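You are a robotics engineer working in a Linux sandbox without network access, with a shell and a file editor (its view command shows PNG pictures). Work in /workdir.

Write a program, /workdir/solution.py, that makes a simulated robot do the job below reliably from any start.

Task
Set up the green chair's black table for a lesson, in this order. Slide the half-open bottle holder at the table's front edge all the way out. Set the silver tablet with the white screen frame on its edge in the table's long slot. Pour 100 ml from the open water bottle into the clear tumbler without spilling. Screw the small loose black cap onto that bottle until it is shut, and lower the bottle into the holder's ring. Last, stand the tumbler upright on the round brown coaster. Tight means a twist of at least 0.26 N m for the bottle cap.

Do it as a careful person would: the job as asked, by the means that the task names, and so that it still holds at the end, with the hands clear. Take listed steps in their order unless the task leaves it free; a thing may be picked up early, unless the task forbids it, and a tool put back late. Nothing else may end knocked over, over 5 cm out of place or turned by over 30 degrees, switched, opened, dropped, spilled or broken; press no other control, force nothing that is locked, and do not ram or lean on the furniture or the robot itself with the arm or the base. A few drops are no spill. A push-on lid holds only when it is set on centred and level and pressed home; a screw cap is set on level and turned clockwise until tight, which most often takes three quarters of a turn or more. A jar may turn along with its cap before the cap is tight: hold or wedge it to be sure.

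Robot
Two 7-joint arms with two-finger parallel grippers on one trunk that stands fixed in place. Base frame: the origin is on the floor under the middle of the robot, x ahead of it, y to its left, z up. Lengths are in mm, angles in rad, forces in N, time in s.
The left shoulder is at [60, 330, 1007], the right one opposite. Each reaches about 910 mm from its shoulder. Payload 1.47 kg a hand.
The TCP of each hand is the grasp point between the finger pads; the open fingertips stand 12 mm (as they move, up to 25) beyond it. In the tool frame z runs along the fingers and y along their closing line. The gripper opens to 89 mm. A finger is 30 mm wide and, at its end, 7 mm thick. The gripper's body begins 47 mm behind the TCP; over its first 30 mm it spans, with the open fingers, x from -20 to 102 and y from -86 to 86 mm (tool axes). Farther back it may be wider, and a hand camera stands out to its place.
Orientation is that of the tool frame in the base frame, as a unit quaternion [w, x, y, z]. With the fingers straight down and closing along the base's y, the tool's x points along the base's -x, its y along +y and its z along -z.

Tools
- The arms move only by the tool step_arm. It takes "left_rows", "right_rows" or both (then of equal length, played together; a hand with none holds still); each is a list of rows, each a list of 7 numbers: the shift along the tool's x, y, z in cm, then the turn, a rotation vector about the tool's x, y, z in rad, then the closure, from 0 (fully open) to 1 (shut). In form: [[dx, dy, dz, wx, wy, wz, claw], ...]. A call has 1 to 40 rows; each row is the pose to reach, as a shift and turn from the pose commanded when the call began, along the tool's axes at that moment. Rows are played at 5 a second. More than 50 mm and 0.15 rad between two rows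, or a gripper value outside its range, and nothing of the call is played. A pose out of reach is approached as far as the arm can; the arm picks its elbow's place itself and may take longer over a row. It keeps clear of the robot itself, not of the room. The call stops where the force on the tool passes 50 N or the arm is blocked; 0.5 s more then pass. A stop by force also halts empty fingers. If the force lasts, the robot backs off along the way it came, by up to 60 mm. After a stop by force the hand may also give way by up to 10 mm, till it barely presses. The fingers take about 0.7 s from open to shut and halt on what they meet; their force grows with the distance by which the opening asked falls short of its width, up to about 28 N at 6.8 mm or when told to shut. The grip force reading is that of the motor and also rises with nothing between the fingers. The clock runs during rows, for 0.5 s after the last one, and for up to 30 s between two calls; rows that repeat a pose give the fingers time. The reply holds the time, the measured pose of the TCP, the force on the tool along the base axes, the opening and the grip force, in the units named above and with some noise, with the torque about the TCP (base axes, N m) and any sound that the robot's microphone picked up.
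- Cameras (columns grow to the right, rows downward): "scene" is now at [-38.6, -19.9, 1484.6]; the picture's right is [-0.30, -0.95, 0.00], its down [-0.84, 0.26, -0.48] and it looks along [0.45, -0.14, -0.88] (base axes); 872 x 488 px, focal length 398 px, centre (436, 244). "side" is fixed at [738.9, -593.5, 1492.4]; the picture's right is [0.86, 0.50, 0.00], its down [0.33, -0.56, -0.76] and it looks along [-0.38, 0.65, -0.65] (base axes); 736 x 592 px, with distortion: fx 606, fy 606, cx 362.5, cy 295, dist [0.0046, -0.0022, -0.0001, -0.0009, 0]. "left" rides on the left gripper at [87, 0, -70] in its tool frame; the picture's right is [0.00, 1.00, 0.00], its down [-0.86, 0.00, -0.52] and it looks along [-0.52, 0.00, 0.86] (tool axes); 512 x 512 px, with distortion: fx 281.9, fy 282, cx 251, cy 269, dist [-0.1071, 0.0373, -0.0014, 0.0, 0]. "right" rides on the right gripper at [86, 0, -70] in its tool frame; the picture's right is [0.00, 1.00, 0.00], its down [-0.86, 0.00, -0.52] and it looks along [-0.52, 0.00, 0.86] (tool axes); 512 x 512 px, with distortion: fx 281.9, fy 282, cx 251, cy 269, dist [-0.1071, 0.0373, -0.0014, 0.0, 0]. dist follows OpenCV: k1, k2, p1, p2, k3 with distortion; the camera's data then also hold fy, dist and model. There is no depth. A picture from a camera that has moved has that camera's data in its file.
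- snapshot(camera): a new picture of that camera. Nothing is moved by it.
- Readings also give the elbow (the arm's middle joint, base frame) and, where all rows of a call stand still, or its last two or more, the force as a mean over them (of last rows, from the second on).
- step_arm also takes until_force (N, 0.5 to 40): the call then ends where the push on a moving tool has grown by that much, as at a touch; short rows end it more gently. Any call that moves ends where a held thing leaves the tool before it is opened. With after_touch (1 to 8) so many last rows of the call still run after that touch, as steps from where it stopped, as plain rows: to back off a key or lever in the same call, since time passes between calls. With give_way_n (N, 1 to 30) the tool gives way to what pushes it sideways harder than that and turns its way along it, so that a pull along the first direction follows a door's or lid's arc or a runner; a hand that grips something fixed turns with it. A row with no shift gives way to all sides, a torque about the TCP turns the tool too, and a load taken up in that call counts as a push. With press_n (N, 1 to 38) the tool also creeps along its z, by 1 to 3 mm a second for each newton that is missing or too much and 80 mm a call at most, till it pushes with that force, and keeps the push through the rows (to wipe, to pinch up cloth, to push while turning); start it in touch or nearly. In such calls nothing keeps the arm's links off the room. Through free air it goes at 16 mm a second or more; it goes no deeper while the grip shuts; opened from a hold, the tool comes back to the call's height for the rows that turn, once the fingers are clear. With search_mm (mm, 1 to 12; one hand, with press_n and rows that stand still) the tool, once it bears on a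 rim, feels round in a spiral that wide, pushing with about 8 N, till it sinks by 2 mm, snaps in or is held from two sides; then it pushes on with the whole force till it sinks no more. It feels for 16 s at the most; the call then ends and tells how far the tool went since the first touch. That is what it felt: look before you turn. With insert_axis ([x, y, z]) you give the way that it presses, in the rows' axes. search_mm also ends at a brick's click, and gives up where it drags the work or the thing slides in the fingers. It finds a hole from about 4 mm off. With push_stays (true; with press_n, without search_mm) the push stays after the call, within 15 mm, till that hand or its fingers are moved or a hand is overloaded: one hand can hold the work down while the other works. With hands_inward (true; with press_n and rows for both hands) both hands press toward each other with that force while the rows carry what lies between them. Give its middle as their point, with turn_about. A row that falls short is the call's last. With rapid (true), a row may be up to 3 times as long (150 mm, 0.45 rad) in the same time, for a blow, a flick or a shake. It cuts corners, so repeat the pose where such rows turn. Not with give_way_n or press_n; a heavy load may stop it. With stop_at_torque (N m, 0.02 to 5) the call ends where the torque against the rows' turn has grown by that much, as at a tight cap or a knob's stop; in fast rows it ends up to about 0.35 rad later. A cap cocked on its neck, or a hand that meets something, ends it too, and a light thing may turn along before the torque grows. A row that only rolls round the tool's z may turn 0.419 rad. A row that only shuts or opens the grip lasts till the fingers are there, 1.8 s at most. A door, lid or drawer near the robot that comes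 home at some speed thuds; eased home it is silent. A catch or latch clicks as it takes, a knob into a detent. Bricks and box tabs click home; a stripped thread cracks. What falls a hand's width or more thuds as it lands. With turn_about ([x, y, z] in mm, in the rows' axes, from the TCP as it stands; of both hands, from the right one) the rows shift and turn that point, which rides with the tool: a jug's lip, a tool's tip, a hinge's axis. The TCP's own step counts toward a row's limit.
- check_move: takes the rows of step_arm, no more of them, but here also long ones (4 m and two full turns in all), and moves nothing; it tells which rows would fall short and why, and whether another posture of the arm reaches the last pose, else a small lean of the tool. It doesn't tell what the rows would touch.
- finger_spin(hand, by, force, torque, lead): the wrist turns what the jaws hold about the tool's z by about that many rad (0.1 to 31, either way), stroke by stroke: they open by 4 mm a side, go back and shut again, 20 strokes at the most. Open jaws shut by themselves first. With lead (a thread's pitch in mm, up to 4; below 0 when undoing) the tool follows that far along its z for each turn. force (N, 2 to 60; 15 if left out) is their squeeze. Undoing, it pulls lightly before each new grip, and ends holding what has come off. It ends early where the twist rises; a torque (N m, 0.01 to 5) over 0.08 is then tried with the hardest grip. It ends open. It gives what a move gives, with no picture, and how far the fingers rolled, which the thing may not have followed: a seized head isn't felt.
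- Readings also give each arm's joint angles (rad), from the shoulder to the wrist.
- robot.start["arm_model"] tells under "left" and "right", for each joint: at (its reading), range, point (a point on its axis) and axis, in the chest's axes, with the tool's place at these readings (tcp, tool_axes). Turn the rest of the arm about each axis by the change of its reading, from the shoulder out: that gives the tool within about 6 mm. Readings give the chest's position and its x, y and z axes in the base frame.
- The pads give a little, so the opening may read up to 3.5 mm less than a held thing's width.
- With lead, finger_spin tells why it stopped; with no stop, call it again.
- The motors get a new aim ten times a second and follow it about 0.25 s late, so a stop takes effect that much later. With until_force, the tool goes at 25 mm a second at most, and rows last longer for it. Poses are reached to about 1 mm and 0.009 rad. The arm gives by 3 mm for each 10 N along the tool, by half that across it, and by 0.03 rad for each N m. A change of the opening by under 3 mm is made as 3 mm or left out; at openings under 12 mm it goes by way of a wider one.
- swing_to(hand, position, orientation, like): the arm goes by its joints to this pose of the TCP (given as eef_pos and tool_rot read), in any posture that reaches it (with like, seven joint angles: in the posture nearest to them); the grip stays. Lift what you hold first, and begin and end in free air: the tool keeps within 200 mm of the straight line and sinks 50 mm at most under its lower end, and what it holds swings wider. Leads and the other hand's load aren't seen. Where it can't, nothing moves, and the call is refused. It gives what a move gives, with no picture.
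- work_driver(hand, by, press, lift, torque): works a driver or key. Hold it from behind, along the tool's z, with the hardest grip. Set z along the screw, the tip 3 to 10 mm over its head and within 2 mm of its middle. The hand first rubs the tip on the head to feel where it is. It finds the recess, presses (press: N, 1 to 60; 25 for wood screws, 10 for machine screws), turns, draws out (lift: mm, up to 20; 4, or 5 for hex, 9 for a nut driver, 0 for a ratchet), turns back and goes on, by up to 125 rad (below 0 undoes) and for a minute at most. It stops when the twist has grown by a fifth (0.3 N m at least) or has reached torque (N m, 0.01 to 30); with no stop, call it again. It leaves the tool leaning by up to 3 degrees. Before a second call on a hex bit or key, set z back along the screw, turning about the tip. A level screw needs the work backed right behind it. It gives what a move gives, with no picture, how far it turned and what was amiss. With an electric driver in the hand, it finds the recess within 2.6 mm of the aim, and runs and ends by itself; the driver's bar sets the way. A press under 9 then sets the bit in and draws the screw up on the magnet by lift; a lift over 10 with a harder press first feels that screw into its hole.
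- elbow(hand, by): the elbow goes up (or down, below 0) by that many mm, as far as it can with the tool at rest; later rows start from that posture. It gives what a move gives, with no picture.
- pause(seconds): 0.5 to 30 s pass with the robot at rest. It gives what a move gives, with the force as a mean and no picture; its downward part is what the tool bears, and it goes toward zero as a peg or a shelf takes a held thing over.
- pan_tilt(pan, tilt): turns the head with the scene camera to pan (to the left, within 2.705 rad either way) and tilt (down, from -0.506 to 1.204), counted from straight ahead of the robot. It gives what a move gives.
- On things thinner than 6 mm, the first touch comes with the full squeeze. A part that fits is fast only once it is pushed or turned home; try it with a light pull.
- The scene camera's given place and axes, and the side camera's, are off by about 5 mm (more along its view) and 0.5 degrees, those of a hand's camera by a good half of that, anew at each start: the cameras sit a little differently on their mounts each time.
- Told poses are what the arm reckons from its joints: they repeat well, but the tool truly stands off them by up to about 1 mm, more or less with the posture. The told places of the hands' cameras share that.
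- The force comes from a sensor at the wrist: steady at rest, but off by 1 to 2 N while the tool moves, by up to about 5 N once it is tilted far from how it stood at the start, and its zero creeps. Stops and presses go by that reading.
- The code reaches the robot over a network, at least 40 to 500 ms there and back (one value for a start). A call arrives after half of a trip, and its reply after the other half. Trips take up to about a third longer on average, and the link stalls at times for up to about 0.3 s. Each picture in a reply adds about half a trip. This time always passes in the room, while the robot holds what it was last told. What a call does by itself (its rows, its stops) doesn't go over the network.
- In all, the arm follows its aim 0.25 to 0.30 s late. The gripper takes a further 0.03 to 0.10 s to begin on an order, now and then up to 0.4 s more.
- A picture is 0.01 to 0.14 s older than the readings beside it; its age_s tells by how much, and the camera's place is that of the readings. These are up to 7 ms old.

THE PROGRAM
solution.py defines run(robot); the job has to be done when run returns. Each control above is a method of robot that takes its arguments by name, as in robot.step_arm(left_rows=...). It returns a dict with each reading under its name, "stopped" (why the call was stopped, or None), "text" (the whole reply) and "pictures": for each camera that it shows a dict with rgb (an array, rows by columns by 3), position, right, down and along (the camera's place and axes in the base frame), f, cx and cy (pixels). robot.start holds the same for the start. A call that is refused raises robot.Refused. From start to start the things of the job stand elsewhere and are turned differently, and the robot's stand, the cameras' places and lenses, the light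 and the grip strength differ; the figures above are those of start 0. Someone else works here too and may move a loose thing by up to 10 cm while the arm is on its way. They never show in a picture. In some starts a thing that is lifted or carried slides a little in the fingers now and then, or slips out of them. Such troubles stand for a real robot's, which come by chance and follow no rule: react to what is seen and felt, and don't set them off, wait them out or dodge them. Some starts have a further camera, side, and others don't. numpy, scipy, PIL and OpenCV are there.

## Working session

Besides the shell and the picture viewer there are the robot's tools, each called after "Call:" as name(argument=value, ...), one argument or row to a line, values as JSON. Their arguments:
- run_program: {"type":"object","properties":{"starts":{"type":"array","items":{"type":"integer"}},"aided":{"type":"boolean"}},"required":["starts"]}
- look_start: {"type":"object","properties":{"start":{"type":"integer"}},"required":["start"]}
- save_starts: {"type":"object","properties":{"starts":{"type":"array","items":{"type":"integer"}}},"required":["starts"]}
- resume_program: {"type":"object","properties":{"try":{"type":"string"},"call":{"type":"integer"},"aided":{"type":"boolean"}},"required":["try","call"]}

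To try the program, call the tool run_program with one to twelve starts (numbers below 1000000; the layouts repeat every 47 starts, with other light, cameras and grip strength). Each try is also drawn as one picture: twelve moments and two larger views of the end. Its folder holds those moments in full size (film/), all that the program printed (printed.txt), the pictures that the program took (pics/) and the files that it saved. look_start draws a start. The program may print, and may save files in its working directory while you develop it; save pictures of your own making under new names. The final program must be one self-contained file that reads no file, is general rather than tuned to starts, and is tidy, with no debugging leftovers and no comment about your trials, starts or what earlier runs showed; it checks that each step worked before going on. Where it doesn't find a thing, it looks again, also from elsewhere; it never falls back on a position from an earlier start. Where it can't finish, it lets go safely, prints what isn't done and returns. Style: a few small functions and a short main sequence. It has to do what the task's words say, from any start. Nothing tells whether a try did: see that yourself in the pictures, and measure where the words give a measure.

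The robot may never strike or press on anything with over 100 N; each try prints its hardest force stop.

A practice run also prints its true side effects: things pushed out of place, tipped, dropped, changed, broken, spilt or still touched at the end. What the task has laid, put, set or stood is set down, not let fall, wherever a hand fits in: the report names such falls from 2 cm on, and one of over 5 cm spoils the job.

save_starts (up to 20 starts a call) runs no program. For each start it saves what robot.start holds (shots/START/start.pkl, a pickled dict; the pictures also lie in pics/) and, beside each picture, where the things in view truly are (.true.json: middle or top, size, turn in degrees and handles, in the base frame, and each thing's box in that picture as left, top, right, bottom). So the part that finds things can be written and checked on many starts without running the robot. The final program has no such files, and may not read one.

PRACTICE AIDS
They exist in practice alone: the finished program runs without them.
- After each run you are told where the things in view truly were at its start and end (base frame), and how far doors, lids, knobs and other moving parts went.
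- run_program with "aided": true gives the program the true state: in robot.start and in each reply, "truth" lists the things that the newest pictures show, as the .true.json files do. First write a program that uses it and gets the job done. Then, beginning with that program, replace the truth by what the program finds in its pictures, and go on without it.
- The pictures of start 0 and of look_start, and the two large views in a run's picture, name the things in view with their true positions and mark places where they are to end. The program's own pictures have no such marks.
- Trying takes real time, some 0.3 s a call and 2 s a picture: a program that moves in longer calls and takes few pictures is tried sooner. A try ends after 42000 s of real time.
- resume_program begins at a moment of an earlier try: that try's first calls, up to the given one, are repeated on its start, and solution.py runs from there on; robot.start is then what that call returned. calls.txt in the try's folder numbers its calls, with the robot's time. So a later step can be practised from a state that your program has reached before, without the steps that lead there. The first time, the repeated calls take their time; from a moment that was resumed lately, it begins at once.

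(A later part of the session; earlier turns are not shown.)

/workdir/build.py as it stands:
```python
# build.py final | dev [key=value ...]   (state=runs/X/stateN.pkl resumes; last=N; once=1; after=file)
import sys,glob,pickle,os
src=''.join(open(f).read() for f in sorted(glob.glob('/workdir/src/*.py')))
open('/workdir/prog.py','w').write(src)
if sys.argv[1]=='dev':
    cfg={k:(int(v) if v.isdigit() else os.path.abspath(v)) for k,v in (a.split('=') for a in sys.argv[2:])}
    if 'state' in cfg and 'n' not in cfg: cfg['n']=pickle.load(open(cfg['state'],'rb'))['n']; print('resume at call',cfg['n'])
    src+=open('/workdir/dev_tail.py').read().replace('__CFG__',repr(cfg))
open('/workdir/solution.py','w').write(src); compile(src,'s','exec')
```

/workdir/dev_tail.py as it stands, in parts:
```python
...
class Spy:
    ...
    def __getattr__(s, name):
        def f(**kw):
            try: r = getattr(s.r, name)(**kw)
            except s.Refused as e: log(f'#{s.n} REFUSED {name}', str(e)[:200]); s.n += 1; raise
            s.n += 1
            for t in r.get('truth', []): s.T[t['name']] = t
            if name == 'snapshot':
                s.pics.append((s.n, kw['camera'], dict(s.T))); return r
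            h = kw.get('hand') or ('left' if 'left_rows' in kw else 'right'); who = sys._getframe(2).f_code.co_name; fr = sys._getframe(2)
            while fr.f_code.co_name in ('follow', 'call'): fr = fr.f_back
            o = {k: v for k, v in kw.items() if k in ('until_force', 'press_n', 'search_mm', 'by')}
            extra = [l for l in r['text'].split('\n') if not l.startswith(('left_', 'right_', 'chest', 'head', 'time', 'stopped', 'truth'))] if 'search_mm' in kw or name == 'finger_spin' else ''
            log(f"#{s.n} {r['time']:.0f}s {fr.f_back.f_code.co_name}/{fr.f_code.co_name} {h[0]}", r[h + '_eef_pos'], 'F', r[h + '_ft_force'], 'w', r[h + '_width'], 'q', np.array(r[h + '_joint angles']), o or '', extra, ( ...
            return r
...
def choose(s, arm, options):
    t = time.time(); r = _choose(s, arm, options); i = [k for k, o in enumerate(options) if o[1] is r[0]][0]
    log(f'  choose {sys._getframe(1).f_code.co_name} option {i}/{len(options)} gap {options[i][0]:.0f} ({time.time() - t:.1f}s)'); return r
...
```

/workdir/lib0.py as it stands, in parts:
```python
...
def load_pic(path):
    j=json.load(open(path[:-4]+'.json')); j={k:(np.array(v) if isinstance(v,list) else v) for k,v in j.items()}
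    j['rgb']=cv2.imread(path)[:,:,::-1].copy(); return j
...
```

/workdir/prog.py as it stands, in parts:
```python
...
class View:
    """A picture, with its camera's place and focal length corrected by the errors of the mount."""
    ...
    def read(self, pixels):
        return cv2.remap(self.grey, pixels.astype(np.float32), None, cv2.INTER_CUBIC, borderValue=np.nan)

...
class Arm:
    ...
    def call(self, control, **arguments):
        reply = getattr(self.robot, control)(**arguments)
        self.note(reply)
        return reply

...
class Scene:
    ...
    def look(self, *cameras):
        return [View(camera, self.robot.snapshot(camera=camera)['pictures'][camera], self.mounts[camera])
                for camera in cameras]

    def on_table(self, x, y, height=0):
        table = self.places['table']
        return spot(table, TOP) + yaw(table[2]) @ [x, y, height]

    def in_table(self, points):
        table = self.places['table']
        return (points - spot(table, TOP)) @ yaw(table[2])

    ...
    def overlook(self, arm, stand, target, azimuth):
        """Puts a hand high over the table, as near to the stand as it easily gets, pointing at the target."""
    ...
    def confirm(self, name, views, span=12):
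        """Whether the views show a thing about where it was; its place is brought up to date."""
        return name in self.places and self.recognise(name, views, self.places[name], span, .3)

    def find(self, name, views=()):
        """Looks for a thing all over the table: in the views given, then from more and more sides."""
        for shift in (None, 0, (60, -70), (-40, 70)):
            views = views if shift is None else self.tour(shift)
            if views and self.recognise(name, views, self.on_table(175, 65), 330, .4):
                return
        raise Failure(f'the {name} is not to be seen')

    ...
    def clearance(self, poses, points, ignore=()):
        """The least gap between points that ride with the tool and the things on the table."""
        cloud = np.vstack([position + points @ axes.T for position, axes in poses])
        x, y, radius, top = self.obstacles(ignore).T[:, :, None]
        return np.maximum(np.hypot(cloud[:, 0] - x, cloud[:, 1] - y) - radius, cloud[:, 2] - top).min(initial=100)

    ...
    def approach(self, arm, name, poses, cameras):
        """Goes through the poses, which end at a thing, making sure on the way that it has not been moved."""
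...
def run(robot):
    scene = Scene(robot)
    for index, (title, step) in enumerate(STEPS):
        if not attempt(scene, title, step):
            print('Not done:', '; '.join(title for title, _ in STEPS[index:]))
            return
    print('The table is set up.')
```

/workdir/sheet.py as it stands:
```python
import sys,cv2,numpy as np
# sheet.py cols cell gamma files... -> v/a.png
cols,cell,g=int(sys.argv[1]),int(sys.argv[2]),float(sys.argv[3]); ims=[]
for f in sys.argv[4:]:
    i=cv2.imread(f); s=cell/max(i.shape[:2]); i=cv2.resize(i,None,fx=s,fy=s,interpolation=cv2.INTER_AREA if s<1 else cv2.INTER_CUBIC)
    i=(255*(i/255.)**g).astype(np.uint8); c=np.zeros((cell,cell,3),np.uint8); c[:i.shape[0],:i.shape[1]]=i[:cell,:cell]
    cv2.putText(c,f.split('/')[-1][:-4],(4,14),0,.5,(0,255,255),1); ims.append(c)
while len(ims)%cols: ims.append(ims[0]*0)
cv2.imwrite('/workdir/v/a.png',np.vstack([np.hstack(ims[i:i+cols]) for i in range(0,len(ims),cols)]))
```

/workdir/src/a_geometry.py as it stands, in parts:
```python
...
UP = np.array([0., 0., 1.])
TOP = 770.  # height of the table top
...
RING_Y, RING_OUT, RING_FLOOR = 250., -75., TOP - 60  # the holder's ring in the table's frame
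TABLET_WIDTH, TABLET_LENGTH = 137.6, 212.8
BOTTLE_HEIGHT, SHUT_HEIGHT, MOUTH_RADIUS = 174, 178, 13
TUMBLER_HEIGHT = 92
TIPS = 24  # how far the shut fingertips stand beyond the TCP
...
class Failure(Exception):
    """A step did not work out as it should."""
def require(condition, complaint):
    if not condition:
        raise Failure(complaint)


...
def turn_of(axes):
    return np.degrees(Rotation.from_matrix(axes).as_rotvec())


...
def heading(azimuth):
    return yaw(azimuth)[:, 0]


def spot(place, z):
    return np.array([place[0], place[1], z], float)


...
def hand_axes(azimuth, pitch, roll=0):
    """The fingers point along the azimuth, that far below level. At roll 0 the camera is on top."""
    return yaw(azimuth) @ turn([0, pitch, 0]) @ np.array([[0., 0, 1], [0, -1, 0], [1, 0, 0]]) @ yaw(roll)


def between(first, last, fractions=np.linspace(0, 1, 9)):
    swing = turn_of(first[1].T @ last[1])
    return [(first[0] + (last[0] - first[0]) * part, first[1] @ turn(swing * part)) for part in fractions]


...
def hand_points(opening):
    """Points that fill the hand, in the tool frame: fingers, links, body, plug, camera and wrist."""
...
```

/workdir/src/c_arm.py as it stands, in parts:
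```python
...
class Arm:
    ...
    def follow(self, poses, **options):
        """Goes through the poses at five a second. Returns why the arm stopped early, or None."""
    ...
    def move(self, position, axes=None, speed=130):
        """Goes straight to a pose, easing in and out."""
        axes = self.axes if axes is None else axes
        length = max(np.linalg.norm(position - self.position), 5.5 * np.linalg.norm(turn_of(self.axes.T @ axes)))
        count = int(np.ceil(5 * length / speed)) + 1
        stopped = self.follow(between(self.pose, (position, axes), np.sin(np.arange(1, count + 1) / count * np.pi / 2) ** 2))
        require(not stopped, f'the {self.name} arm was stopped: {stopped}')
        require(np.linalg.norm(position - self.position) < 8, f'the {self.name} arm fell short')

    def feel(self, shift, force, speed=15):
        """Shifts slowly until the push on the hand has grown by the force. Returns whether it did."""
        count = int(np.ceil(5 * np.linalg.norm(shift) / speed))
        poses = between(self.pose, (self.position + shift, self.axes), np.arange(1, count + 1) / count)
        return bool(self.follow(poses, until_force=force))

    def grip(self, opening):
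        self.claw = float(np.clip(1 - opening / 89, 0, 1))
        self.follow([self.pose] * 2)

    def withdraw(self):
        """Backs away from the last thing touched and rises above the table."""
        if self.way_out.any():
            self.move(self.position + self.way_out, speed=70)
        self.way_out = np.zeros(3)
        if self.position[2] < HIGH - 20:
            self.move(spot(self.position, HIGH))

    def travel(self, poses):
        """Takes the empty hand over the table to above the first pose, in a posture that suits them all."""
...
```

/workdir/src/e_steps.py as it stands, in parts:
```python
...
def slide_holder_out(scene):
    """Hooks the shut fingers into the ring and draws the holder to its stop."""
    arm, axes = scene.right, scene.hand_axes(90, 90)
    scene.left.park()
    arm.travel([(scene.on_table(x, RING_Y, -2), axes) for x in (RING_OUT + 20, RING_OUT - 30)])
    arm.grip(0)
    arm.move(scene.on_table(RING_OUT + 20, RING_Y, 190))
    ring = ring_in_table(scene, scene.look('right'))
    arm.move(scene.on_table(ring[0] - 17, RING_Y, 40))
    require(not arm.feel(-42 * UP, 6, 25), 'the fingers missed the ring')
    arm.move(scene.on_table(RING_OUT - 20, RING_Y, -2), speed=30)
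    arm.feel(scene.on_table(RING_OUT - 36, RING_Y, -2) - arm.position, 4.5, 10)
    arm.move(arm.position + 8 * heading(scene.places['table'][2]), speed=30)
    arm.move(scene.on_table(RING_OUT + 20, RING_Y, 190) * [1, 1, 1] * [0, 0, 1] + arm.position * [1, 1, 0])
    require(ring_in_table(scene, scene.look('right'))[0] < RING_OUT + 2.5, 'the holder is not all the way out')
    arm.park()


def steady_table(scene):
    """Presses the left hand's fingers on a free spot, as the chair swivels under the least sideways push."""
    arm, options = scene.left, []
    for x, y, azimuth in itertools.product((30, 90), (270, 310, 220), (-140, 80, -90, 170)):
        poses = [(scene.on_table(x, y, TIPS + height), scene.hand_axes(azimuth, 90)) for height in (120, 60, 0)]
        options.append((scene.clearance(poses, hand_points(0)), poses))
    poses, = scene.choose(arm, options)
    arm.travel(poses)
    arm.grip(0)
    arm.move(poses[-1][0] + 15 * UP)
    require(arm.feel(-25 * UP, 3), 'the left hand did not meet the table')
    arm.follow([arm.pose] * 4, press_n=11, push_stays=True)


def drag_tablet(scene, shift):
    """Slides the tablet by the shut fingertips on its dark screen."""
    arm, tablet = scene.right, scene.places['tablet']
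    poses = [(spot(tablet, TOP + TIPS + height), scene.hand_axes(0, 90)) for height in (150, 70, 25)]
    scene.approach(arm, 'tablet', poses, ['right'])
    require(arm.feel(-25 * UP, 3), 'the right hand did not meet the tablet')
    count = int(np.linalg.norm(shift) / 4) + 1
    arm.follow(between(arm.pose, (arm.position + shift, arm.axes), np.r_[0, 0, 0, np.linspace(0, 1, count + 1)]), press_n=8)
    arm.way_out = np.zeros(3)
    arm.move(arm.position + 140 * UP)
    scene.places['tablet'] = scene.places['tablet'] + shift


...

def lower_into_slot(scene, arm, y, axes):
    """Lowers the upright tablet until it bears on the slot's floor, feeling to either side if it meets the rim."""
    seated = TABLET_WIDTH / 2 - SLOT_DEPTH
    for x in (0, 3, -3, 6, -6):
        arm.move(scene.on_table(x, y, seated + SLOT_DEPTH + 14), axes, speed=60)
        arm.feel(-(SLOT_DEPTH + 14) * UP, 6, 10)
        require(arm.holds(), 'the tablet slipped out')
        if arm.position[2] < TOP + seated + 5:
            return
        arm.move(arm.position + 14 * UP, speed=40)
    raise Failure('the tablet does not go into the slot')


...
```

```bash
cd /workdir
python - <<'EOF'
s=open('src/e_steps.py').read()
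a=s.index('def drag_tablet'); b=s.index('def lower_into_slot')
s=s[:a]+'''def push_tablet(scene, distance):
    """Pushes the tablet to the right by its end: with spread fingers, or, where that is barred, a little way off centre."""
    arm, tablet, options = scene.right, scene.places['tablet'], []
    end = scene.in_table(spot(tablet, TOP) + TABLET_LENGTH / 2 * heading(tablet[2] + 90))
    skew = abs(np.sin(np.radians(tablet[2] - scene.places['table'][2])))
    for (opening, aside), lean in itertools.product(((70, 0), (30, 0), (20, -20), (20, 20), (20, -35), (20, 35)), (0, 14, 26)):
        behind = 16 - lean / 4 + skew * (abs(aside) + opening / 2)
        poses = [(scene.on_table(end[0] + aside, end[1] + behind, TIPS + height), scene.hand_axes(-90, 90 + lean))
                 for height in (170, 80, 20, 0)]
        options.append((scene.clearance(poses, hand_points(opening)) + 10, poses, opening, aside))
    poses, opening, aside = scene.choose(arm, options)
    arm.travel(poses)
    arm.grip(opening)
    scene.approach(arm, 'tablet', poses[:-1], ['right', 'scene'])
    require(arm.feel(-35 * UP, 3) and arm.position[2] < TOP + TIPS + 5, 'the fingers did not reach the table')
    shift = -(min(distance, 35) if aside else distance) * heading(scene.places['table'][2] + 90)
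    arm.move(arm.position + 2.5 * UP, speed=30)
    arm.move(arm.position + shift * (1 + 8 / np.linalg.norm(shift)), speed=25)
    arm.way_out = -6 * shift / np.linalg.norm(shift) + 20 * UP
    arm.withdraw()
    scene.places['tablet'] = tablet + shift


def overhang_tablet(scene):
    """Slides the tablet until one end stands out over the table's right edge."""
    for pushes in range(5):
        scene.overlook(scene.right, (90, -110), (140, -100), 0)
        views = scene.look('right', 'scene')
        require(scene.confirm('table', views, 30), 'the table is not to be seen')
        if not scene.confirm('tablet', views):
            scene.find('tablet', views)
        distance = scene.in_table(spot(scene.places['tablet'], TOP))[1] - OVERHANG_Y
        if distance < 7:
            scene.left.withdraw()
            return
        if not pushes:
            steady_table(scene)
        push_tablet(scene, distance)
    raise Failure('the tablet does not slide')


'''+s[b:]
s=s.replace("press_n=11, push_stays","press_n=8, push_stays")
s=s.replace("arm.move(scene.on_table(RING_OUT + 20, RING_Y, 190) * [1, 1, 1] * [0, 0, 1] + arm.position * [1, 1, 0])","arm.move(spot(arm.position, TOP + 190))")
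open('src/e_steps.py','w').write(s)
s=open('src/a_geometry.py').read()
s=s.replace("BOTTLE_HEIGHT, SHUT","OVERHANG_Y = -172.  # where the tablet's middle lies once its end can be pinched\nBOTTLE_HEIGHT, SHUT",1)
open('src/a_geometry.py','w').write(s)
s=open('src/c_arm.py').read()
a=s.index("        length = max(np.linalg.norm(position"); b=s.index("    def feel")
s=s[:a]+'''        for _ in range(2):  # an arm that was pressing on something needs a second go
            length = max(np.linalg.norm(position - self.position), 5.5 * np.linalg.norm(turn_of(self.axes.T @ axes)))
            count = int(np.ceil(5 * length / speed)) + 1
            parts = np.sin(np.arange(1, count + 1) / count * np.pi / 2) ** 2
            stopped = self.follow(between(self.pose, (position, axes), parts))
            require(not stopped, f'the {self.name} arm was stopped: {stopped}')
            if np.linalg.norm(position - self.position) < 3:
                return
        require(np.linalg.norm(position - self.position) < 8, f'the {self.name} arm fell short')

'''+s[b:]
open('src/c_arm.py','w').write(s)
s=open('dev_tail.py').read()
s=s.replace("'q', np.array(r[h + '_joint angles']), ","*(('q', np.array(r[h + '_joint angles'])) if name == 'swing_to' else ()), ")
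s=s.replace("(r['stopped'] or '')[:110])","(r['stopped'] or '').replace('the force on the tool changed by as much as was asked; the commanded pose now','TOUCH')[:70])")
open('dev_tail.py','w').write(s)
EOF
python build.py dev once=1
```

```text
(no output)
```

Call:
run_program(
  starts=[0,20],
  aided=true,
)

```text
start 0: the program ran to its end; ended at 344 s after 168 calls; force stops 1, the hardest at 53 N; side effects: bottle/cap is still touched; picture: runs/027_start0/film.png
truly, at the start (base frame, mm): green chair bottle holder middle [301.0, 164.0, 759.0], slid to 60.0 (shut 0.0, open 102.0); tablet middle [452.0, -170.0, 775.0], turned -180.0 degrees; green chair tablet slot top [315.0, -85.0, 757.0], turned -89.0 degrees; water bottle middle [489.0, 46.0, 857.0], turned -97.0 degrees; tumbler middle [605.0, 143.0, 816.0], turned 125.0 degrees; green chair bottle holder ring top [276.0, 164.0, 710.0], turned -89.0 degrees; coaster middle [653.0, -83.0, 773.0], turned -95.0 degrees; bottle cap middle [470.0, 150.0, 777.0], turned -90.0 degrees; green chair holder stirrup middle [294.0, 164.0, 724.0], turned to -37.1 degrees (shut -90.0, open 0.0)
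truly, at the end (base frame, mm): green chair bottle holder middle [259.0, 163.0, 759.0], slid to 102.0 (shut 0.0, open 102.0); tablet middle [319.0, -129.0, 826.0], turned -9.0 degrees; green chair tablet slot top [315.0, -85.0, 757.0], turned -89.0 degrees; water bottle middle [466.0, -36.0, 893.0], turned -103.0 degrees; tumbler middle [605.0, 143.0, 816.0], turned 125.0 degrees; green chair bottle holder ring top [235.0, 162.0, 710.0], turned -89.0 degrees; coaster middle [654.0, -83.0, 773.0], turned -95.0 degrees; bottle cap middle [466.0, -25.0, 975.0], turned 151.0 degrees; silver tablet power button middle [317.0, -51.0, 894.0], slid to -0.0 (shut 0.0, open 0.0); green chair table middle [499.0, -21.0, 761.0], turned to -0.0 degrees (shut 0.0, open 268.0); green chair holder stirrup middle [235.0, 162.0, 718.0], turned to -0.0 degrees (shut -90.0, open 0.0)
truly, parts that move: green chair bottle holder slides from 0 (shut) to 102 (open) mm: 60 at the start, 60 to 102 on the way, 102 at the end; green chair holder stirrup turns from -90 (shut) to 0 (open) degrees: -37.1 at the start, -37.1 to 0 on the way, -0 at the end; green chair table turns from 0 (shut) to 268 (open) degrees: -0 at the start, -0 to -0 on the way, -0 at the end; green chair table bracket turns from 0 (shut) to -100 (open) degrees: 0 at the start, 0 to 0.1 on the way, 0.1 at the end; silver tablet volume up button slides from 0 (shut) to 0 (open) mm: -0 at the start, -0 to -0 on the way, -0 at the end; silver tablet volume down button slides from 0 (shut) to 0 (open) mm: -0 at the start, -0 to -0 on the way, -0 at the end; green chair swing arm turns from 0 (shut) to -75 (open) degrees: -0 at the start, -0 to -0 on the way, -0 at the end; silver tablet power button slides from 0 (shut) to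 0 (open) mm: -0 at the start, -0 to -0 on the way, -0 at the end
EXC <run_path>.Failure: the right arm was stopped: stopped in row 2 (right hand): the force on the tool passed its limit at 53 N (the readings are from after the stop) (hand on the other arm); the commanded pose is now the measured one

start 20: the program ran to its end; ended at 84 s after 54 calls; force stops 0; side effects: chair table is still touched; picture: runs/027_start20/film.png
truly, at the start (base frame, mm): green chair bottle holder middle [351.0, 214.0, 759.0], slid to 60.0 (shut 0.0, open 102.0); tablet middle [499.0, -119.0, 776.0], turned -179.0 degrees; green chair tablet slot top [365.0, -35.0, 757.0], turned -89.0 degrees; water bottle middle [527.0, 36.0, 857.0], turned -86.0 degrees; tumbler middle [678.0, 52.0, 816.0], turned -94.0 degrees; green chair bottle holder ring top [326.0, 213.0, 710.0], turned -89.0 degrees; coaster middle [600.0, -103.0, 773.0], turned -95.0 degrees; bottle cap middle [520.0, 200.0, 777.0], turned -90.0 degrees; green chair table middle [548.0, 29.0, 761.0], turned to -0.0 degrees (shut 0.0, open 268.0); green chair holder stirrup middle [344.0, 214.0, 724.0], turned to -37.1 degrees (shut -90.0, open 0.0)
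truly, at the end (base frame, mm): green chair bottle holder middle [308.0, 212.0, 759.0], slid to 102.0 (shut 0.0, open 102.0); tablet middle [500.0, -120.0, 776.0], turned -179.0 degrees; green chair tablet slot top [365.0, -36.0, 757.0], turned -88.0 degrees; water bottle middle [527.0, 35.0, 857.0], turned -86.0 degrees; tumbler middle [678.0, 51.0, 816.0], turned -94.0 degrees; green chair bottle holder ring top [284.0, 211.0, 710.0], turned -88.0 degrees; coaster middle [601.0, -104.0, 773.0], turned -95.0 degrees; green chair table middle [548.0, 28.0, 761.0], turned to -0.0 degrees (shut 0.0, open 268.0); green chair holder stirrup middle [284.0, 211.0, 718.0], turned to -0.0 degrees (shut -90.0, open 0.0); bottle cap middle [520.0, 199.0, 777.0], turned -90.0 degrees; green chair table bracket middle [647.0, 207.0, 741.0], turned to 0.0 degrees (shut 0.0, open -100.0)
truly, parts that move: green chair bottle holder slides from 0 (shut) to 102 (open) mm: 60 at the start, 60 to 102 on the way, 102 at the end; green chair table turns from 0 (shut) to 268 (open) degrees: -0 at the start, -0 to -0 on the way, -0 at the end; green chair holder stirrup turns from -90 (shut) to 0 (open) degrees: -37.1 at the start, -37.1 to 0 on the way, -0 at the end; green chair table bracket turns from 0 (shut) to -100 (open) degrees: 0 at the start, 0 to 0 on the way, 0 at the end
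EXC <run_path>.Failure: the fingers did not reach the table
```

```bash
cd /workdir && sed -n '/== step 2/,$p' runs/027_start0/log.txt | cut -c1-170 | grep -v "^  File\|^    " ; echo; sed -n '/== step 2/,$p' runs/027_start20/log.txt | cut -c1-170 | grep -v "^  File\|^    "
```

```text
== step 2 stand the tablet in the slot at call 34
#35 67s overlook/travel r [406.0, -193.2, 1079.7] F [0.0, 0.2, -0.3] w 0.0 q [ 0.6 -0.5 -0.1  2.2 -0.1  1.3  0.4]   
  see table rs span 30 score 0.75 ok [313.1 -85.7   1.3] err [-0.9 -0.7] true [314.0, -85.0, 757.0] None
  see tablet rs span 12 score 0.98 ok [ 451.  -172.7    0.1] err [-1.  -2.7] true [452.0, -170.0, 775.0] 90
  choose steady_table option 0/24 gap 56 (0.1s)
#38 71s steady_table/travel l [336.7, 184.7, 1059.2] F [0.0, 0.0, -0.3] w 88.8 q [ 0.  -0.6  0.3  2.3  0.2  1.4 -2.1]   
#39 73s steady_table/grip l [336.5, 184.8, 1059.6] F [0.3, -0.3, 0.0] w 0.0   
#40 76s steady_table/move l [337.3, 183.8, 809.2] F [0.2, 0.1, 0.0] w 0.0   
#41 78s steady_table/feel l [338.0, 183.6, 793.8] F [-0.4, 0.0, 1.5] w 0.0 {'until_force': 3}  stopped in row 8 (left hand): TOUCH lies on the row's line, as far alo
#42 80s overhang_tablet/steady_table l [338.0, 183.5, 793.8] F [-2.2, 1.1, 5.9] w 0.0 {'press_n': 8}  
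  choose push_tablet option 1/18 gap 42 (0.1s)
#43 83s push_tablet/travel r [449.9, -52.2, 1059.7] F [-0.1, -0.1, 0.0] w 0.0 q [ 0.5 -0.1  0.1  1.9  0.2  1.2  2. ]   
#44 85s push_tablet/grip r [450.0, -53.0, 1060.2] F [0.0, 0.1, -0.1] w 70.0   
  see tablet rs span 12 score 0.69 ok [ 450.2 -172.7    0.3] err [-1.8 -2.7] true [452.0, -170.0, 775.0] 90
#47 88s approach/move r [449.6, -53.4, 964.0] F [0.1, 0.2, 0.2] w 70.0   
  see tablet rs span 12 score 0.69 ok [ 451.4 -172.3    0.2] err [-0.6 -2.3] true [452.0, -170.0, 775.0] 90
#50 92s approach/move r [451.2, -51.6, 873.2] F [-0.1, 0.1, 0.2] w 70.0   
  see tablet rs span 12 score 0.62 ok [ 451.7 -171.9   -0.2] err [-0.3 -1.9] true [452.0, -170.0, 775.0] 90
#53 95s approach/move r [451.4, -52.5, 814.0] F [-0.1, 0.2, 0.1] w 70.0   
#54 98s push_tablet/feel r [452.1, -52.0, 790.4] F [-0.1, 1.1, 0.8] w 70.3 {'until_force': 3}  stopped in row 11 (right hand): TOUCH lies on the row's line, as far a
#55 99s push_tablet/move r [451.2, -53.2, 792.9] F [0.1, 0.1, -0.1] w 70.0   
#56 104s push_tablet/move r [453.9, -141.9, 793.2] F [0.1, 1.4, 0.4] w 70.0   
#57 106s withdraw/move r [453.2, -136.4, 812.6] F [0.2, 0.1, -0.1] w 70.0   
#58 108s withdraw/move r [453.6, -136.9, 1059.8] F [-0.1, 0.4, -0.4] w 70.0   
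#59 111s overlook/travel r [405.5, -194.0, 1079.6] F [-0.1, 0.2, 0.1] w 70.0 q [ 0.5 -0.5 -0.1  2.2 -0.1  1.3  0.4]   
  see table rs span 30 score 0.68 ok [313.6 -86.6   1.4] err [-1.4 -1.6] true [315.0, -85.0, 757.0] None
  see tablet rs span 12 score 0.96 ok [ 453.9 -263.7    1. ] err [-1.1 -2.7] true [455.0, -261.0, 775.0] 90
#62 116s withdraw/move l [337.8, 184.4, 1056.9] F [0.1, 0.0, 0.0] w 0.0   
#63 117s withdraw/move l [337.7, 183.5, 1060.4] F [0.1, 0.1, -0.5] w 0.0   
#64 122s overlook/travel l [458.4, 147.0, 1080.4] F [-0.1, 0.2, 0.3] w 0.0 q [-0.5 -0.4  0.6  2.1  0.5  1.2  1.4]   
  see table ls span 30 score 0.78 ok [313.4 -85.6   1.3] err [-1.6 -0.6] true [315.0, -85.0, 757.0] None
  see tablet l span 12 score 0.63 ok [ 452.9 -260.2    0.9] err [-2.1  0.8] true [455.0, -261.0, 775.0] 90
#67 126s stand_tablet/travel r [455.7, -435.9, 1059.6] F [0.0, 0.2, -0.3] w 70.0 q [-0.7  0.6  0.   1.6  1.   2.3 -0.8]   
#68 128s stand_tablet/grip r [455.8, -435.8, 1059.7] F [0.1, 0.0, -0.4] w 44.0   
  see tablet ls span 12 score 0.79 ok [ 453.  -262.6    0.9] err [-2.  -1.6] true [455.0, -261.0, 775.0] 90
#71 132s approach/move r [456.7, -436.8, 775.5] F [0.2, -0.2, -0.4] w 44.0   
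  see tablet ls span 12 score 0.79 ok [ 453.1 -262.5    0.9] err [-1.9 -1.5] true [455.0, -261.0, 775.0] 90
#74 136s approach/move r [455.1, -393.4, 774.8] F [0.3, 0.1, -0.3] w 44.0   
  see tablet ls span 12 score 0.79 ok [ 453.  -262.6    0.9] err [-2.  -1.6] true [455.0, -261.0, 775.0] 90
#77 139s approach/move r [454.7, -347.9, 774.8] F [0.0, 0.0, -0.1] w 44.0   
#78 140s take/grip r [454.5, -347.8, 775.7] F [-0.1, -0.2, 2.6] w 7.3   
#79 142s stand_tablet/move r [454.4, -348.7, 799.8] F [0.2, 0.1, -3.8] w 7.3   
#80 148s stand_tablet/move r [454.0, -318.0, 863.5] F [0.1, -0.2, -3.9] w 7.3   
  see table ls span 30 score 0.80 ok [313.4 -85.6   1.2] err [-1.6 -0.6] true [315.0, -85.0, 757.0] None
#83 153s stand_tablet/move r [316.3, -215.7, 863.6] F [0.3, 0.0, -3.6] w 7.3   
#84 154s lower_into_slot/move r [316.7, -215.8, 852.7] F [0.0, 0.1, -3.5] w 7.3   
#85 158s lower_into_slot/feel r [316.9, -215.9, 826.1] F [0.2, 0.2, -3.6] w 7.3 {'until_force': 6}  
#86 159s release/grip r [316.8, -215.8, 826.2] F [0.4, 0.2, 0.1] w 16.0   
#87 161s stand_tablet/grip r [316.8, -215.7, 826.2] F [0.3, 0.2, -0.1] w 88.8   
#88 163s withdraw/move r [318.6, -286.0, 825.9] F [0.5, 0.5, -0.2] w 88.8   
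#89 166s withdraw/move r [318.2, -285.6, 1061.2] F [0.2, 0.3, -0.5] w 88.8   
== step 3 pour the water at call 92
#93 169s overlook/travel l [458.3, 147.0, 1080.3] F [-0.3, 0.3, 0.0] w 0.0 q [-0.5 -0.4  0.6  2.1  0.5  1.2  1.4]   
  see table ls span 30 score 0.67 ok [313.5 -85.6   1.3] err [-1.5 -0.6] true [315.0, -85.0, 757.0] None
  see bottle l span 12 score 0.63 ok [489.  48.   0.] err [-0.  2.] true [489.0, 46.0, 857.0] 0
  see tumbler l span 12 score 0.63 ok [603.4 144.1   0. ] err [-1.6  1.1] true [605.0, 143.0, 816.0] 0
  choose take_bottle option 0/10 gap 43 (0.1s)
#96 173s take_bottle/travel r [490.9, -45.1, 1060.6] F [0.2, 0.1, -0.2] w 88.8 q [-0.   0.   0.2  2.2  1.5  1.4 -2.2]   
#97 174s take_bottle/grip r [491.0, -45.6, 1060.5] F [0.3, 0.3, -0.3] w 85.7   
  see bottle l span 12 score 0.64 ok [489.  48.   0.] err [-0.  2.] true [489.0, 46.0, 857.0] 0
#99 178s approach/move r [490.8, -46.4, 843.0] F [0.1, 0.3, 0.0] w 85.7   
  see bottle l span 12 score 0.56 ok [489.1  48.    0. ] err [0.1 2. ] true [489.0, 46.0, 857.0] 0
#101 180s approach/move r [490.3, 2.9, 835.7] F [0.2, 0.1, 0.0] w 85.7   
  see bottle l span 12 score 0.46 ok [489.   47.6   0. ] err [-0.   1.6] true [489.0, 46.0, 857.0] 0
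#103 183s approach/move r [488.9, 47.5, 830.0] F [0.2, 0.1, -0.3] w 85.7   
#104 185s take/grip r [489.0, 47.6, 830.3] F [0.1, -0.4, -0.2] w 63.3   
#105 187s pour/move r [489.3, 47.5, 860.0] F [0.2, 0.1, -3.3] w 63.3   
#106 188s overlook/travel l [458.3, 147.0, 1080.3] F [-0.6, 0.5, 0.0] w 0.0 q [-0.5 -0.4  0.6  2.1  0.5  1.2  1.4]   
  see table ls span 30 score 0.59 ok [313.6 -85.6   1.3] err [-1.4 -0.6] true [315.0, -85.0, 757.0] None
  see tumbler l span 12 score 0.59 ok [604.3 145.8   0. ] err [-0.7  2.8] true [605.0, 143.0, 816.0] 0
  choose plan_pour option 16/24 gap 45 (0.1s)
#109 191s carry/move r [489.8, 47.5, 863.8] F [0.1, 0.4, -3.2] w 63.3   
#110 193s carry/move r [588.2, 42.4, 864.4] F [0.1, 0.5, -3.3] w 63.3   
  choose watch_tumbler option 0/10 gap 68 (0.1s)
#111 199s watch_tumbler/travel l [580.9, 263.6, 1059.9] F [-0.8, 0.3, -0.3] w 0.0 q [-0.4  0.2  0.1  2.   1.4  1.6 -2.2]   
#112 201s watch_tumbler/grip l [581.1, 263.5, 1060.3] F [-0.7, 0.1, -0.5] w 88.8   
#113 203s pour/move l [580.5, 263.1, 847.9] F [-0.2, 0.6, -0.3] w 88.8   
  see tumbler l span 12 score 0.56 ok [604.6 140.2   0. ] err [-0.4 -2.8] true [605.0, 143.0, 816.0] 0
#115 207s meter_out/tip r [587.8, 31.8, 863.7] F [0.2, 0.6, -2.9] w 63.3   
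  water 0.0
#117 209s meter_out/tip r [587.6, 29.2, 864.2] F [0.3, 0.5, -2.9] w 63.3   
  water 0.0
#119 211s meter_out/tip r [587.5, 27.8, 864.0] F [0.3, 0.3, -3.0] w 63.3   
  water 0.0
#121 213s meter_out/tip r [586.4, 25.8, 864.1] F [0.2, 0.5, -3.3] w 63.3   
  water 0.0
#123 215s meter_out/tip r [587.2, 23.8, 864.4] F [0.2, 0.7, -3.0] w 63.3   
  water 191.1
#125 219s meter_out/tip r [589.0, 37.3, 864.0] F [0.1, 0.3, -3.3] w 63.3   
#127 222s withdraw/move l [580.1, 263.3, 1060.5] F [-0.5, 0.4, -0.4] w 88.8   
  choose set_bottle_down option 0/51 gap 39 (0.1s)
#128 225s carry/move r [462.4, -12.9, 863.9] F [0.3, 0.5, -3.4] w 63.3   
#129 227s carry/move r [461.8, -11.2, 851.4] F [0.2, 0.2, -3.3] w 63.3   
#130 230s set_bottle_down/feel r [461.8, -11.1, 830.5] F [0.3, 0.6, -3.2] w 63.3 {'until_force': 2.5}  stopped in row 13 (right hand): TOUCH lies on the row's line, as fa
== step 4 screw the cap on at call 130
#131 235s overlook/travel l [458.7, 147.8, 1080.2] F [0.1, 0.4, -0.3] w 88.8 q [-0.5 -0.4  0.6  2.1  0.5  1.2  1.4]   
  see table ls span 30 score 0.63 ok [313.5 -85.5   1.3] err [-1.5 -0.5] true [315.0, -85.0, 757.0] None
  see bottle l span 12 score 0.49 ok [463.4 -14.6   0. ] err [-0.6 -3.6] true [464.0, -11.0, 857.0] 0
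  see cap l span 12 score 0.83 ok [469.6 151.5   0. ] err [-0.4  1.5] true [470.0, 150.0, 777.0] 0
#134 241s screw_cap_on/travel l [463.2, -14.6, 1059.9] F [-0.2, 0.4, -0.2] w 88.8 q [ 0.3  0.2  0.5  1.6 -0.1  1.4 -1.3]   
#135 242s screw_cap_on/move l [463.4, -14.6, 1009.8] F [-0.3, 0.4, 0.2] w 88.8   
#137 244s withdraw/move l [463.4, -14.7, 1060.6] F [-0.2, 0.1, -0.6] w 88.8   
#138 248s screw_cap_on/travel l [463.3, -14.7, 1059.6] F [-0.4, 0.4, -0.3] w 88.8 q [ 0.5  0.2  0.2  1.6 -0.   1.4  1.8]   
#139 250s screw_cap_on/move l [463.4, -13.7, 1010.7] F [-0.5, 0.2, 0.1] w 88.8   
  see bottle ll span 12 score 0.57 ok [463.  -10.1   0. ] err [-1.   0.9] true [464.0, -11.0, 857.0] 0
  choose take_cap option 5/6 gap 12 (0.1s)
#141 252s withdraw/move l [463.1, -13.9, 1059.2] F [-0.1, -0.1, -0.2] w 88.8   
#142 258s take_cap/travel l [469.2, 151.6, 1059.8] F [-0.4, 0.2, -0.4] w 88.8 q [ 0.3 -0.1  0.1  1.9  0.   1.4 -2.2]   
#143 259s take_cap/grip l [469.3, 151.5, 1059.8] F [-0.3, 0.2, -0.3] w 49.6   
  see cap l span 12 score 0.75 ok [468.5 150.9   0. ] err [-1.5  0.9] true [470.0, 150.0, 778.0] 0
#145 263s approach/move l [468.8, 151.1, 900.0] F [-0.6, 0.2, -0.7] w 49.6   
  see cap l span 12 score 0.76 ok [469.  150.8   0. ] err [-1.   0.8] true [470.0, 150.0, 778.0] 0
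#147 266s approach/move l [469.2, 150.8, 840.2] F [-0.4, 0.2, -0.5] w 49.6   
  see cap l span 12 score 0.71 ok [469.4 150.9   0. ] err [-0.6  0.9] true [470.0, 150.0, 778.0] 0
#149 268s approach/move l [469.4, 150.5, 795.6] F [-0.5, 0.3, -0.1] w 49.6   
#150 270s take_cap/grip l [469.5, 150.5, 796.0] F [-0.3, 0.3, -0.2] w 31.6   
#151 271s take_cap/grip l [469.5, 150.5, 796.0] F [-0.5, 0.2, -0.1] w 50.1   
#152 275s take_cap/move l [469.6, 150.7, 795.8] F [-0.1, 0.1, -0.3] w 50.1   
#153 277s take/grip l [469.7, 150.6, 796.0] F [-0.4, 0.1, -0.1] w 31.6   
#155 280s screw_cap_on/move l [469.9, 151.3, 990.2] F [-0.1, 0.5, -0.3] w 31.6   
#156 283s screw_cap_on/move l [463.6, -11.0, 990.1] F [-0.3, 0.2, -0.2] w 31.6   
#158 286s screw_cap_on/move l [462.5, -9.4, 974.1] F [-0.2, 0.3, 0.0] w 31.6   
#159 288s screw_cap_on/feel l [463.2, -9.9, 970.5] F [-0.4, 0.4, 0.5] w 31.6 {'until_force': 3}  stopped in row 6 (left hand): TOUCH lies on the row's line, as far alo
#160 293s run/screw_cap_on l [461.6, -12.3, 963.2] F [0.9, 0.7, 0.1] w 31.6 {'press_n': 6, 'search_mm': 3} ["left joints allow a turn about the tool's z of: [3.84, -2.269
#161 332s run/screw_cap_on l [462.3, -11.6, 958.5] F [0.1, 0.2, -0.7] w 47.9 {'by': 14} ['fingers rolled: 8.901', 'strokes: 5'] the twist at the wrist rose to the torque 
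== step 5 lower the bottle into the ring at call 162
#163 333s stow_bottle/move l [463.4, -9.7, 952.4] F [-0.2, 0.7, -0.8] w 47.9   
#164 335s take/grip l [463.3, -9.7, 952.0] F [0.1, 0.6, -0.6] w 31.6   
#165 337s release/grip r [461.1, -11.1, 829.8] F [0.5, 0.5, 0.0] w 88.8   
#166 339s withdraw/move r [455.5, -105.4, 842.8] F [0.6, 0.6, -0.2] w 88.8   
#167 342s withdraw/move r [454.6, -107.5, 1042.3] F [8.2, -0.5, -41.3] w 86.8   
#168 343s withdraw/move r [454.7, -108.3, 1051.6] F [0.1, -1.3, -0.3] w 88.8   stopped in row 2 (right hand): the force on the tool passed its limit 
Traceback (most recent call last):
<run_path>.Failure: the right arm was stopped: stopped in row 2 (right hand): the force on the tool passed its limit at 53 N (the readings are from after the stop) (hand 

PRINT EXC <run_path>.Failure: the right arm was stopped: stopped in row 2 (right hand): the force on the tool passed its limit at 53 N (the readings are from after the st

== step 2 stand the tablet in the slot at call 34
#35 59s overlook/travel r [456.2, -143.7, 1079.8] F [0.5, -0.1, -0.1] w 0.0 q [ 0.5 -0.3 -0.1  2.  -0.1  1.2  0.5]   
  see table rs span 30 score 0.76 ok [364.3 -35.1   1.3] err [0.3 0.9] true [364.0, -36.0, 757.0] None
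  see tablet rs span 12 score 0.97 ok [ 498.9 -121.1    1. ] err [-0.1 -1.1] true [499.0, -120.0, 776.0] 90
  choose steady_table option 0/24 gap 56 (0.1s)
#38 62s steady_table/travel l [388.4, 235.5, 1059.7] F [-0.2, 0.1, -0.3] w 89.0 q [ 0.1 -0.5  0.1  2.2  0.1  1.4 -2.2]   
#39 64s steady_table/grip l [388.3, 235.5, 1059.7] F [-0.2, 0.0, -0.4] w 0.0   
#40 66s steady_table/move l [388.5, 235.6, 809.3] F [-0.3, 0.1, 0.0] w 0.0   
#41 68s steady_table/feel l [388.7, 235.9, 794.2] F [-0.2, -0.2, -0.3] w 0.0 {'until_force': 3}  stopped in row 7 (left hand): TOUCH lies on the row's line, as far alo
#42 70s overhang_tablet/steady_table l [388.7, 235.9, 794.1] F [-1.6, 0.9, 6.6] w 0.0 {'press_n': 8}  
  choose push_tablet option 14/18 gap 14 (0.1s)
#43 72s push_tablet/travel r [461.8, -6.2, 1059.7] F [0.2, -0.2, 0.1] w 0.0 q [ 0.5 -0.1  0.   1.9  0.5  1.1  1.9]   
#44 74s push_tablet/grip r [461.6, -6.4, 1059.8] F [0.4, -0.2, 0.2] w 19.8   
  see tablet rs span 12 score 0.60 ok [ 498.8 -121.2    1.2] err [-0.2 -1.2] true [499.0, -120.0, 776.0] 90
#47 76s approach/move r [461.5, -6.1, 963.6] F [0.0, -0.2, 0.2] w 19.8   
  see tablet rs span 12 score 0.63 ok [ 499.1 -121.2    1.2] err [ 0.1 -1.2] true [499.0, -120.0, 776.0] 90
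#50 79s approach/move r [463.2, -5.8, 874.5] F [0.0, -0.2, -0.1] w 19.8   
  see tablet rs span 12 score 0.51 ok [ 499.6 -121.3    1. ] err [ 0.6 -1.3] true [499.0, -120.0, 776.0] 90
#53 82s approach/move r [462.0, -6.4, 813.8] F [0.2, -0.1, 0.0] w 19.8   
#54 84s push_tablet/feel r [462.0, -6.5, 799.1] F [0.1, -0.2, 0.1] w 19.8 {'until_force': 3}  stopped in row 7 (right hand): TOUCH lies on the row's line, as far al
Traceback (most recent call last):
<run_path>.Failure: the fingers did not reach the table

PRINT EXC <run_path>.Failure: the fingers did not reach the table
```

View /workdir/runs/027_start0/film.png

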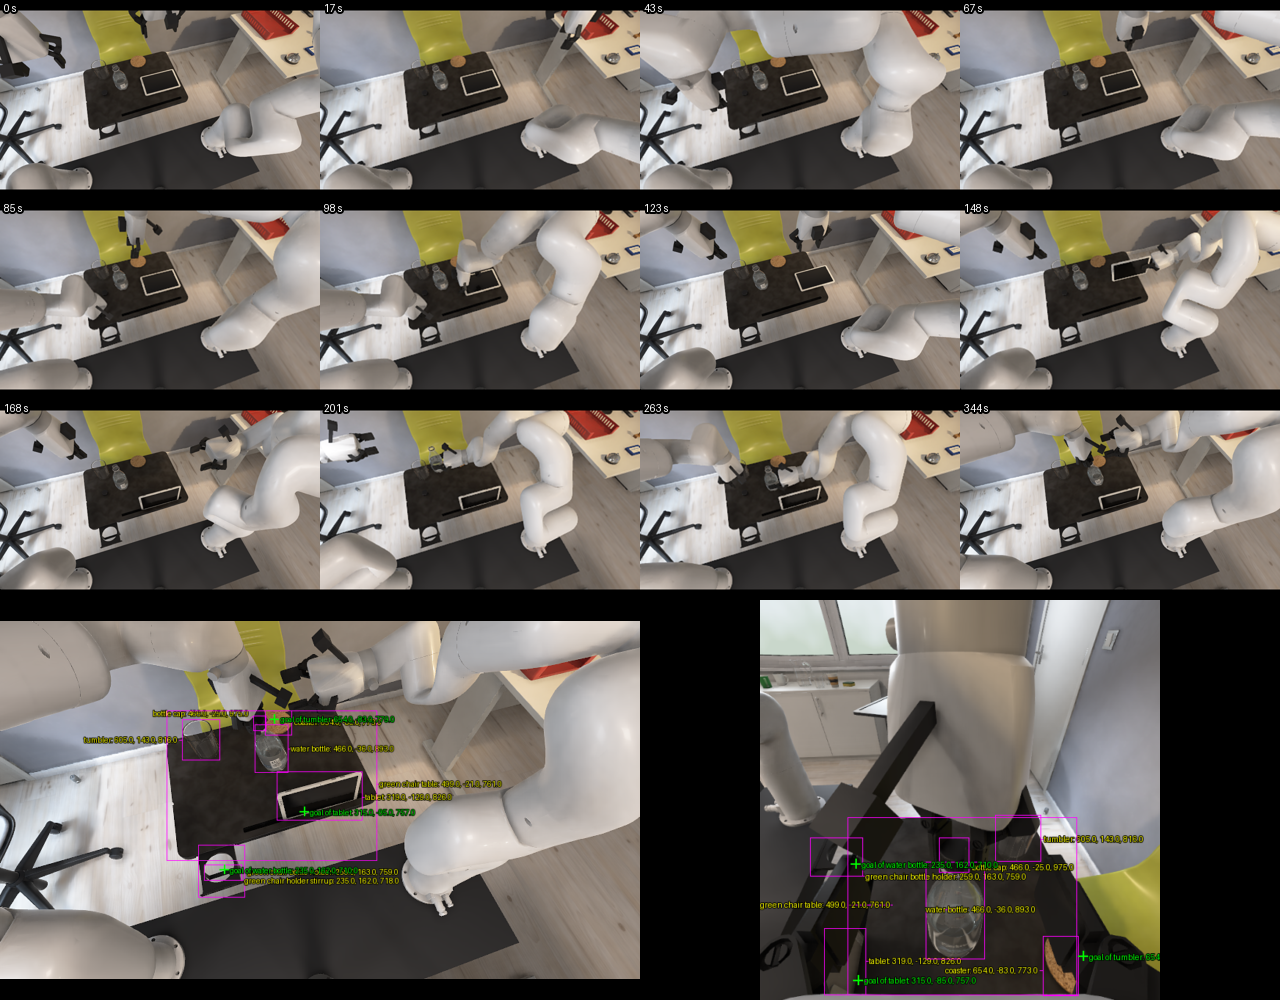

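```bash
cd /workdir; ls runs/027_start0/pics | grep png | tr '\n' ' '; python sheet.py 3 420 1 runs/027_start0/pics/{114,116,124}_left.png runs/014_start0/pics/{180,210}_left.png runs/027_start0/pics/126_left.png; ls runs/014_start0/pics | grep png | tr '\n' ' '
```

```text
000_left.png 000_right.png 000_scene.png 000_side.png 001_scene.png 002_left.png 003_right.png 007_right.png 010_right.png 012_right.png 016_left.png 019_left.png 021_left.png 024_left.png 025_scene.png 032_right.png 041_right.png 047_right.png 048_scene.png 059_right.png 060_scene.png 062_right.png 063_scene.png 065_right.png 066_scene.png 077_right.png 078_scene.png 083_left.png 084_scene.png 087_left.png 088_scene.png 090_left.png 091_scene.png 093_left.png 094_scene.png 100_left.png 101_scene.png 111_left.png 112_right.png 113_scene.png 115_left.png 116_scene.png 119_left.png 121_left.png 124_left.png 129_left.png 130_scene.png 137_left.png 139_left.png 141_left.png 143_left.png 146_left.png 148_left.png 150_left.png 157_left.png 158_scene.png 161_left.png 166_left.png 170_left.png 173_left.png 175_left.png 182_left.png 185_left.png 192_left.png 102_left.png 104_side.png 130_left.png 131_right.png 134_left.png 135_right.png 140_left.png 144_left.png 149_left.png 153_left.png 158_left.png 162_left.png 167_left.png 171_left.png 175_left.png 176_right.png 177_scene.png 180_left.png 181_right.png 207_right.png 208_scene.png 210_left.png [ WARN:0@0.012] global loadsave.cpp:275 findDecoder imread_('runs/027_start0/pics/114_left.png'): can't open/read file: check file path/integrity
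Traceback (most recent call last):
  File "/workdir/sheet.py", line 5, in <module>
    i=cv2.imread(f); s=cell/max(i.shape[:2]); i=cv2.resize(i,None,fx=s,fy=s,interpolation=cv2.INTER_AREA if s<1 else cv2.INTER_CUBIC)
                                ^^^^^^^
AttributeError: 'NoneType' object has no attribute 'shape'
```

```bash
cd /workdir && cat > dv.py <<'EOF'
# dev helper: R=Run('027_start0'); R.view(call) -> prog.View ; R.truth(call); R.file(call)
import pickle,glob,json,cv2,numpy as np,sys
import prog
np.set_printoptions(suppress=True,linewidth=200,precision=1)
def load(f):
    j=json.load(open(f[:-4]+'.json')); 
    from lib0 import load_pic
    return load_pic(f)
class Run:
    def __init__(s,name):
        s.d=glob.glob(f'/workdir/runs/{name}*')[0]; p=pickle.load(open(s.d+'/pics.pkl','rb')); s.mounts=p['mounts']
        fs=[f for f in sorted(glob.glob(s.d+'/pics/*.png')) if not f.split('/')[-1].startswith('000')]
        fs=fs[len(fs)-len(p['pics']):]
        s.p={n:(f,c,T) for (n,c,T),f in zip(p['pics'],fs)}
    def file(s,n): return s.p[n][0]
    def truth(s,n): return s.p[n][2]
    def view(s,n): f,c,T=s.p[n]; return prog.View(c,load(f),s.mounts[c])
if __name__=='__main__':   # python dv.py RUN cols cell gamma call...
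    import subprocess; R=Run(sys.argv[1]); subprocess.run(['python','/workdir/sheet.py',*sys.argv[2:5],*[R.file(int(n)) for n in sys.argv[5:]]])
EOF
grep -n "def load_pic" -A12 lib0.py; python sheet.py 3 420 1 runs/027_start0/pics/{137,139,146}_left.png runs/014_start0/pics/{158,171,180}_left.png
```

```text
78:def load_pic(path):
79-    j=json.load(open(path[:-4]+'.json')); j={k:(np.array(v) if isinstance(v,list) else v) for k,v in j.items()}
80-    j['rgb']=cv2.imread(path)[:,:,::-1].copy(); return j
81-def project(pic,P):
82-    P=np.asarray(P,float)-pic['position']; z=P@pic['along']; x=P@pic['right']/z; y=P@pic['down']/z
83-    if 'dist' in pic:
84-        k1,k2,p1,p2,k3=pic['dist']; r2=x*x+y*y; g=1+k1*r2+k2*r2*r2+k3*r2**3
85-        x,y=x*g+2*p1*x*y+p2*(r2+2*x*x),y*g+p1*(r2+2*y*y)+2*p2*x*y
86-    return np.stack([pic['cx']+pic['f']*x,pic['cy']+pic.get('fy',pic['f'])*y],-1)
87-def ray(pic,uv):
88-    uv=np.asarray(uv,float); K=np.array([[pic['f'],0,pic['cx']],[0,pic.get('fy',pic['f']),pic['cy']],[0,0,1]])
89-    n=cv2.undistortPoints(uv.reshape(-1,1,2),K,np.asarray(pic.get('dist',np.zeros(5)),float)).reshape(uv.shape)
90-    return pic['along']+n[...,:1]*pic['right']+n[...,1:]*pic['down']
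```

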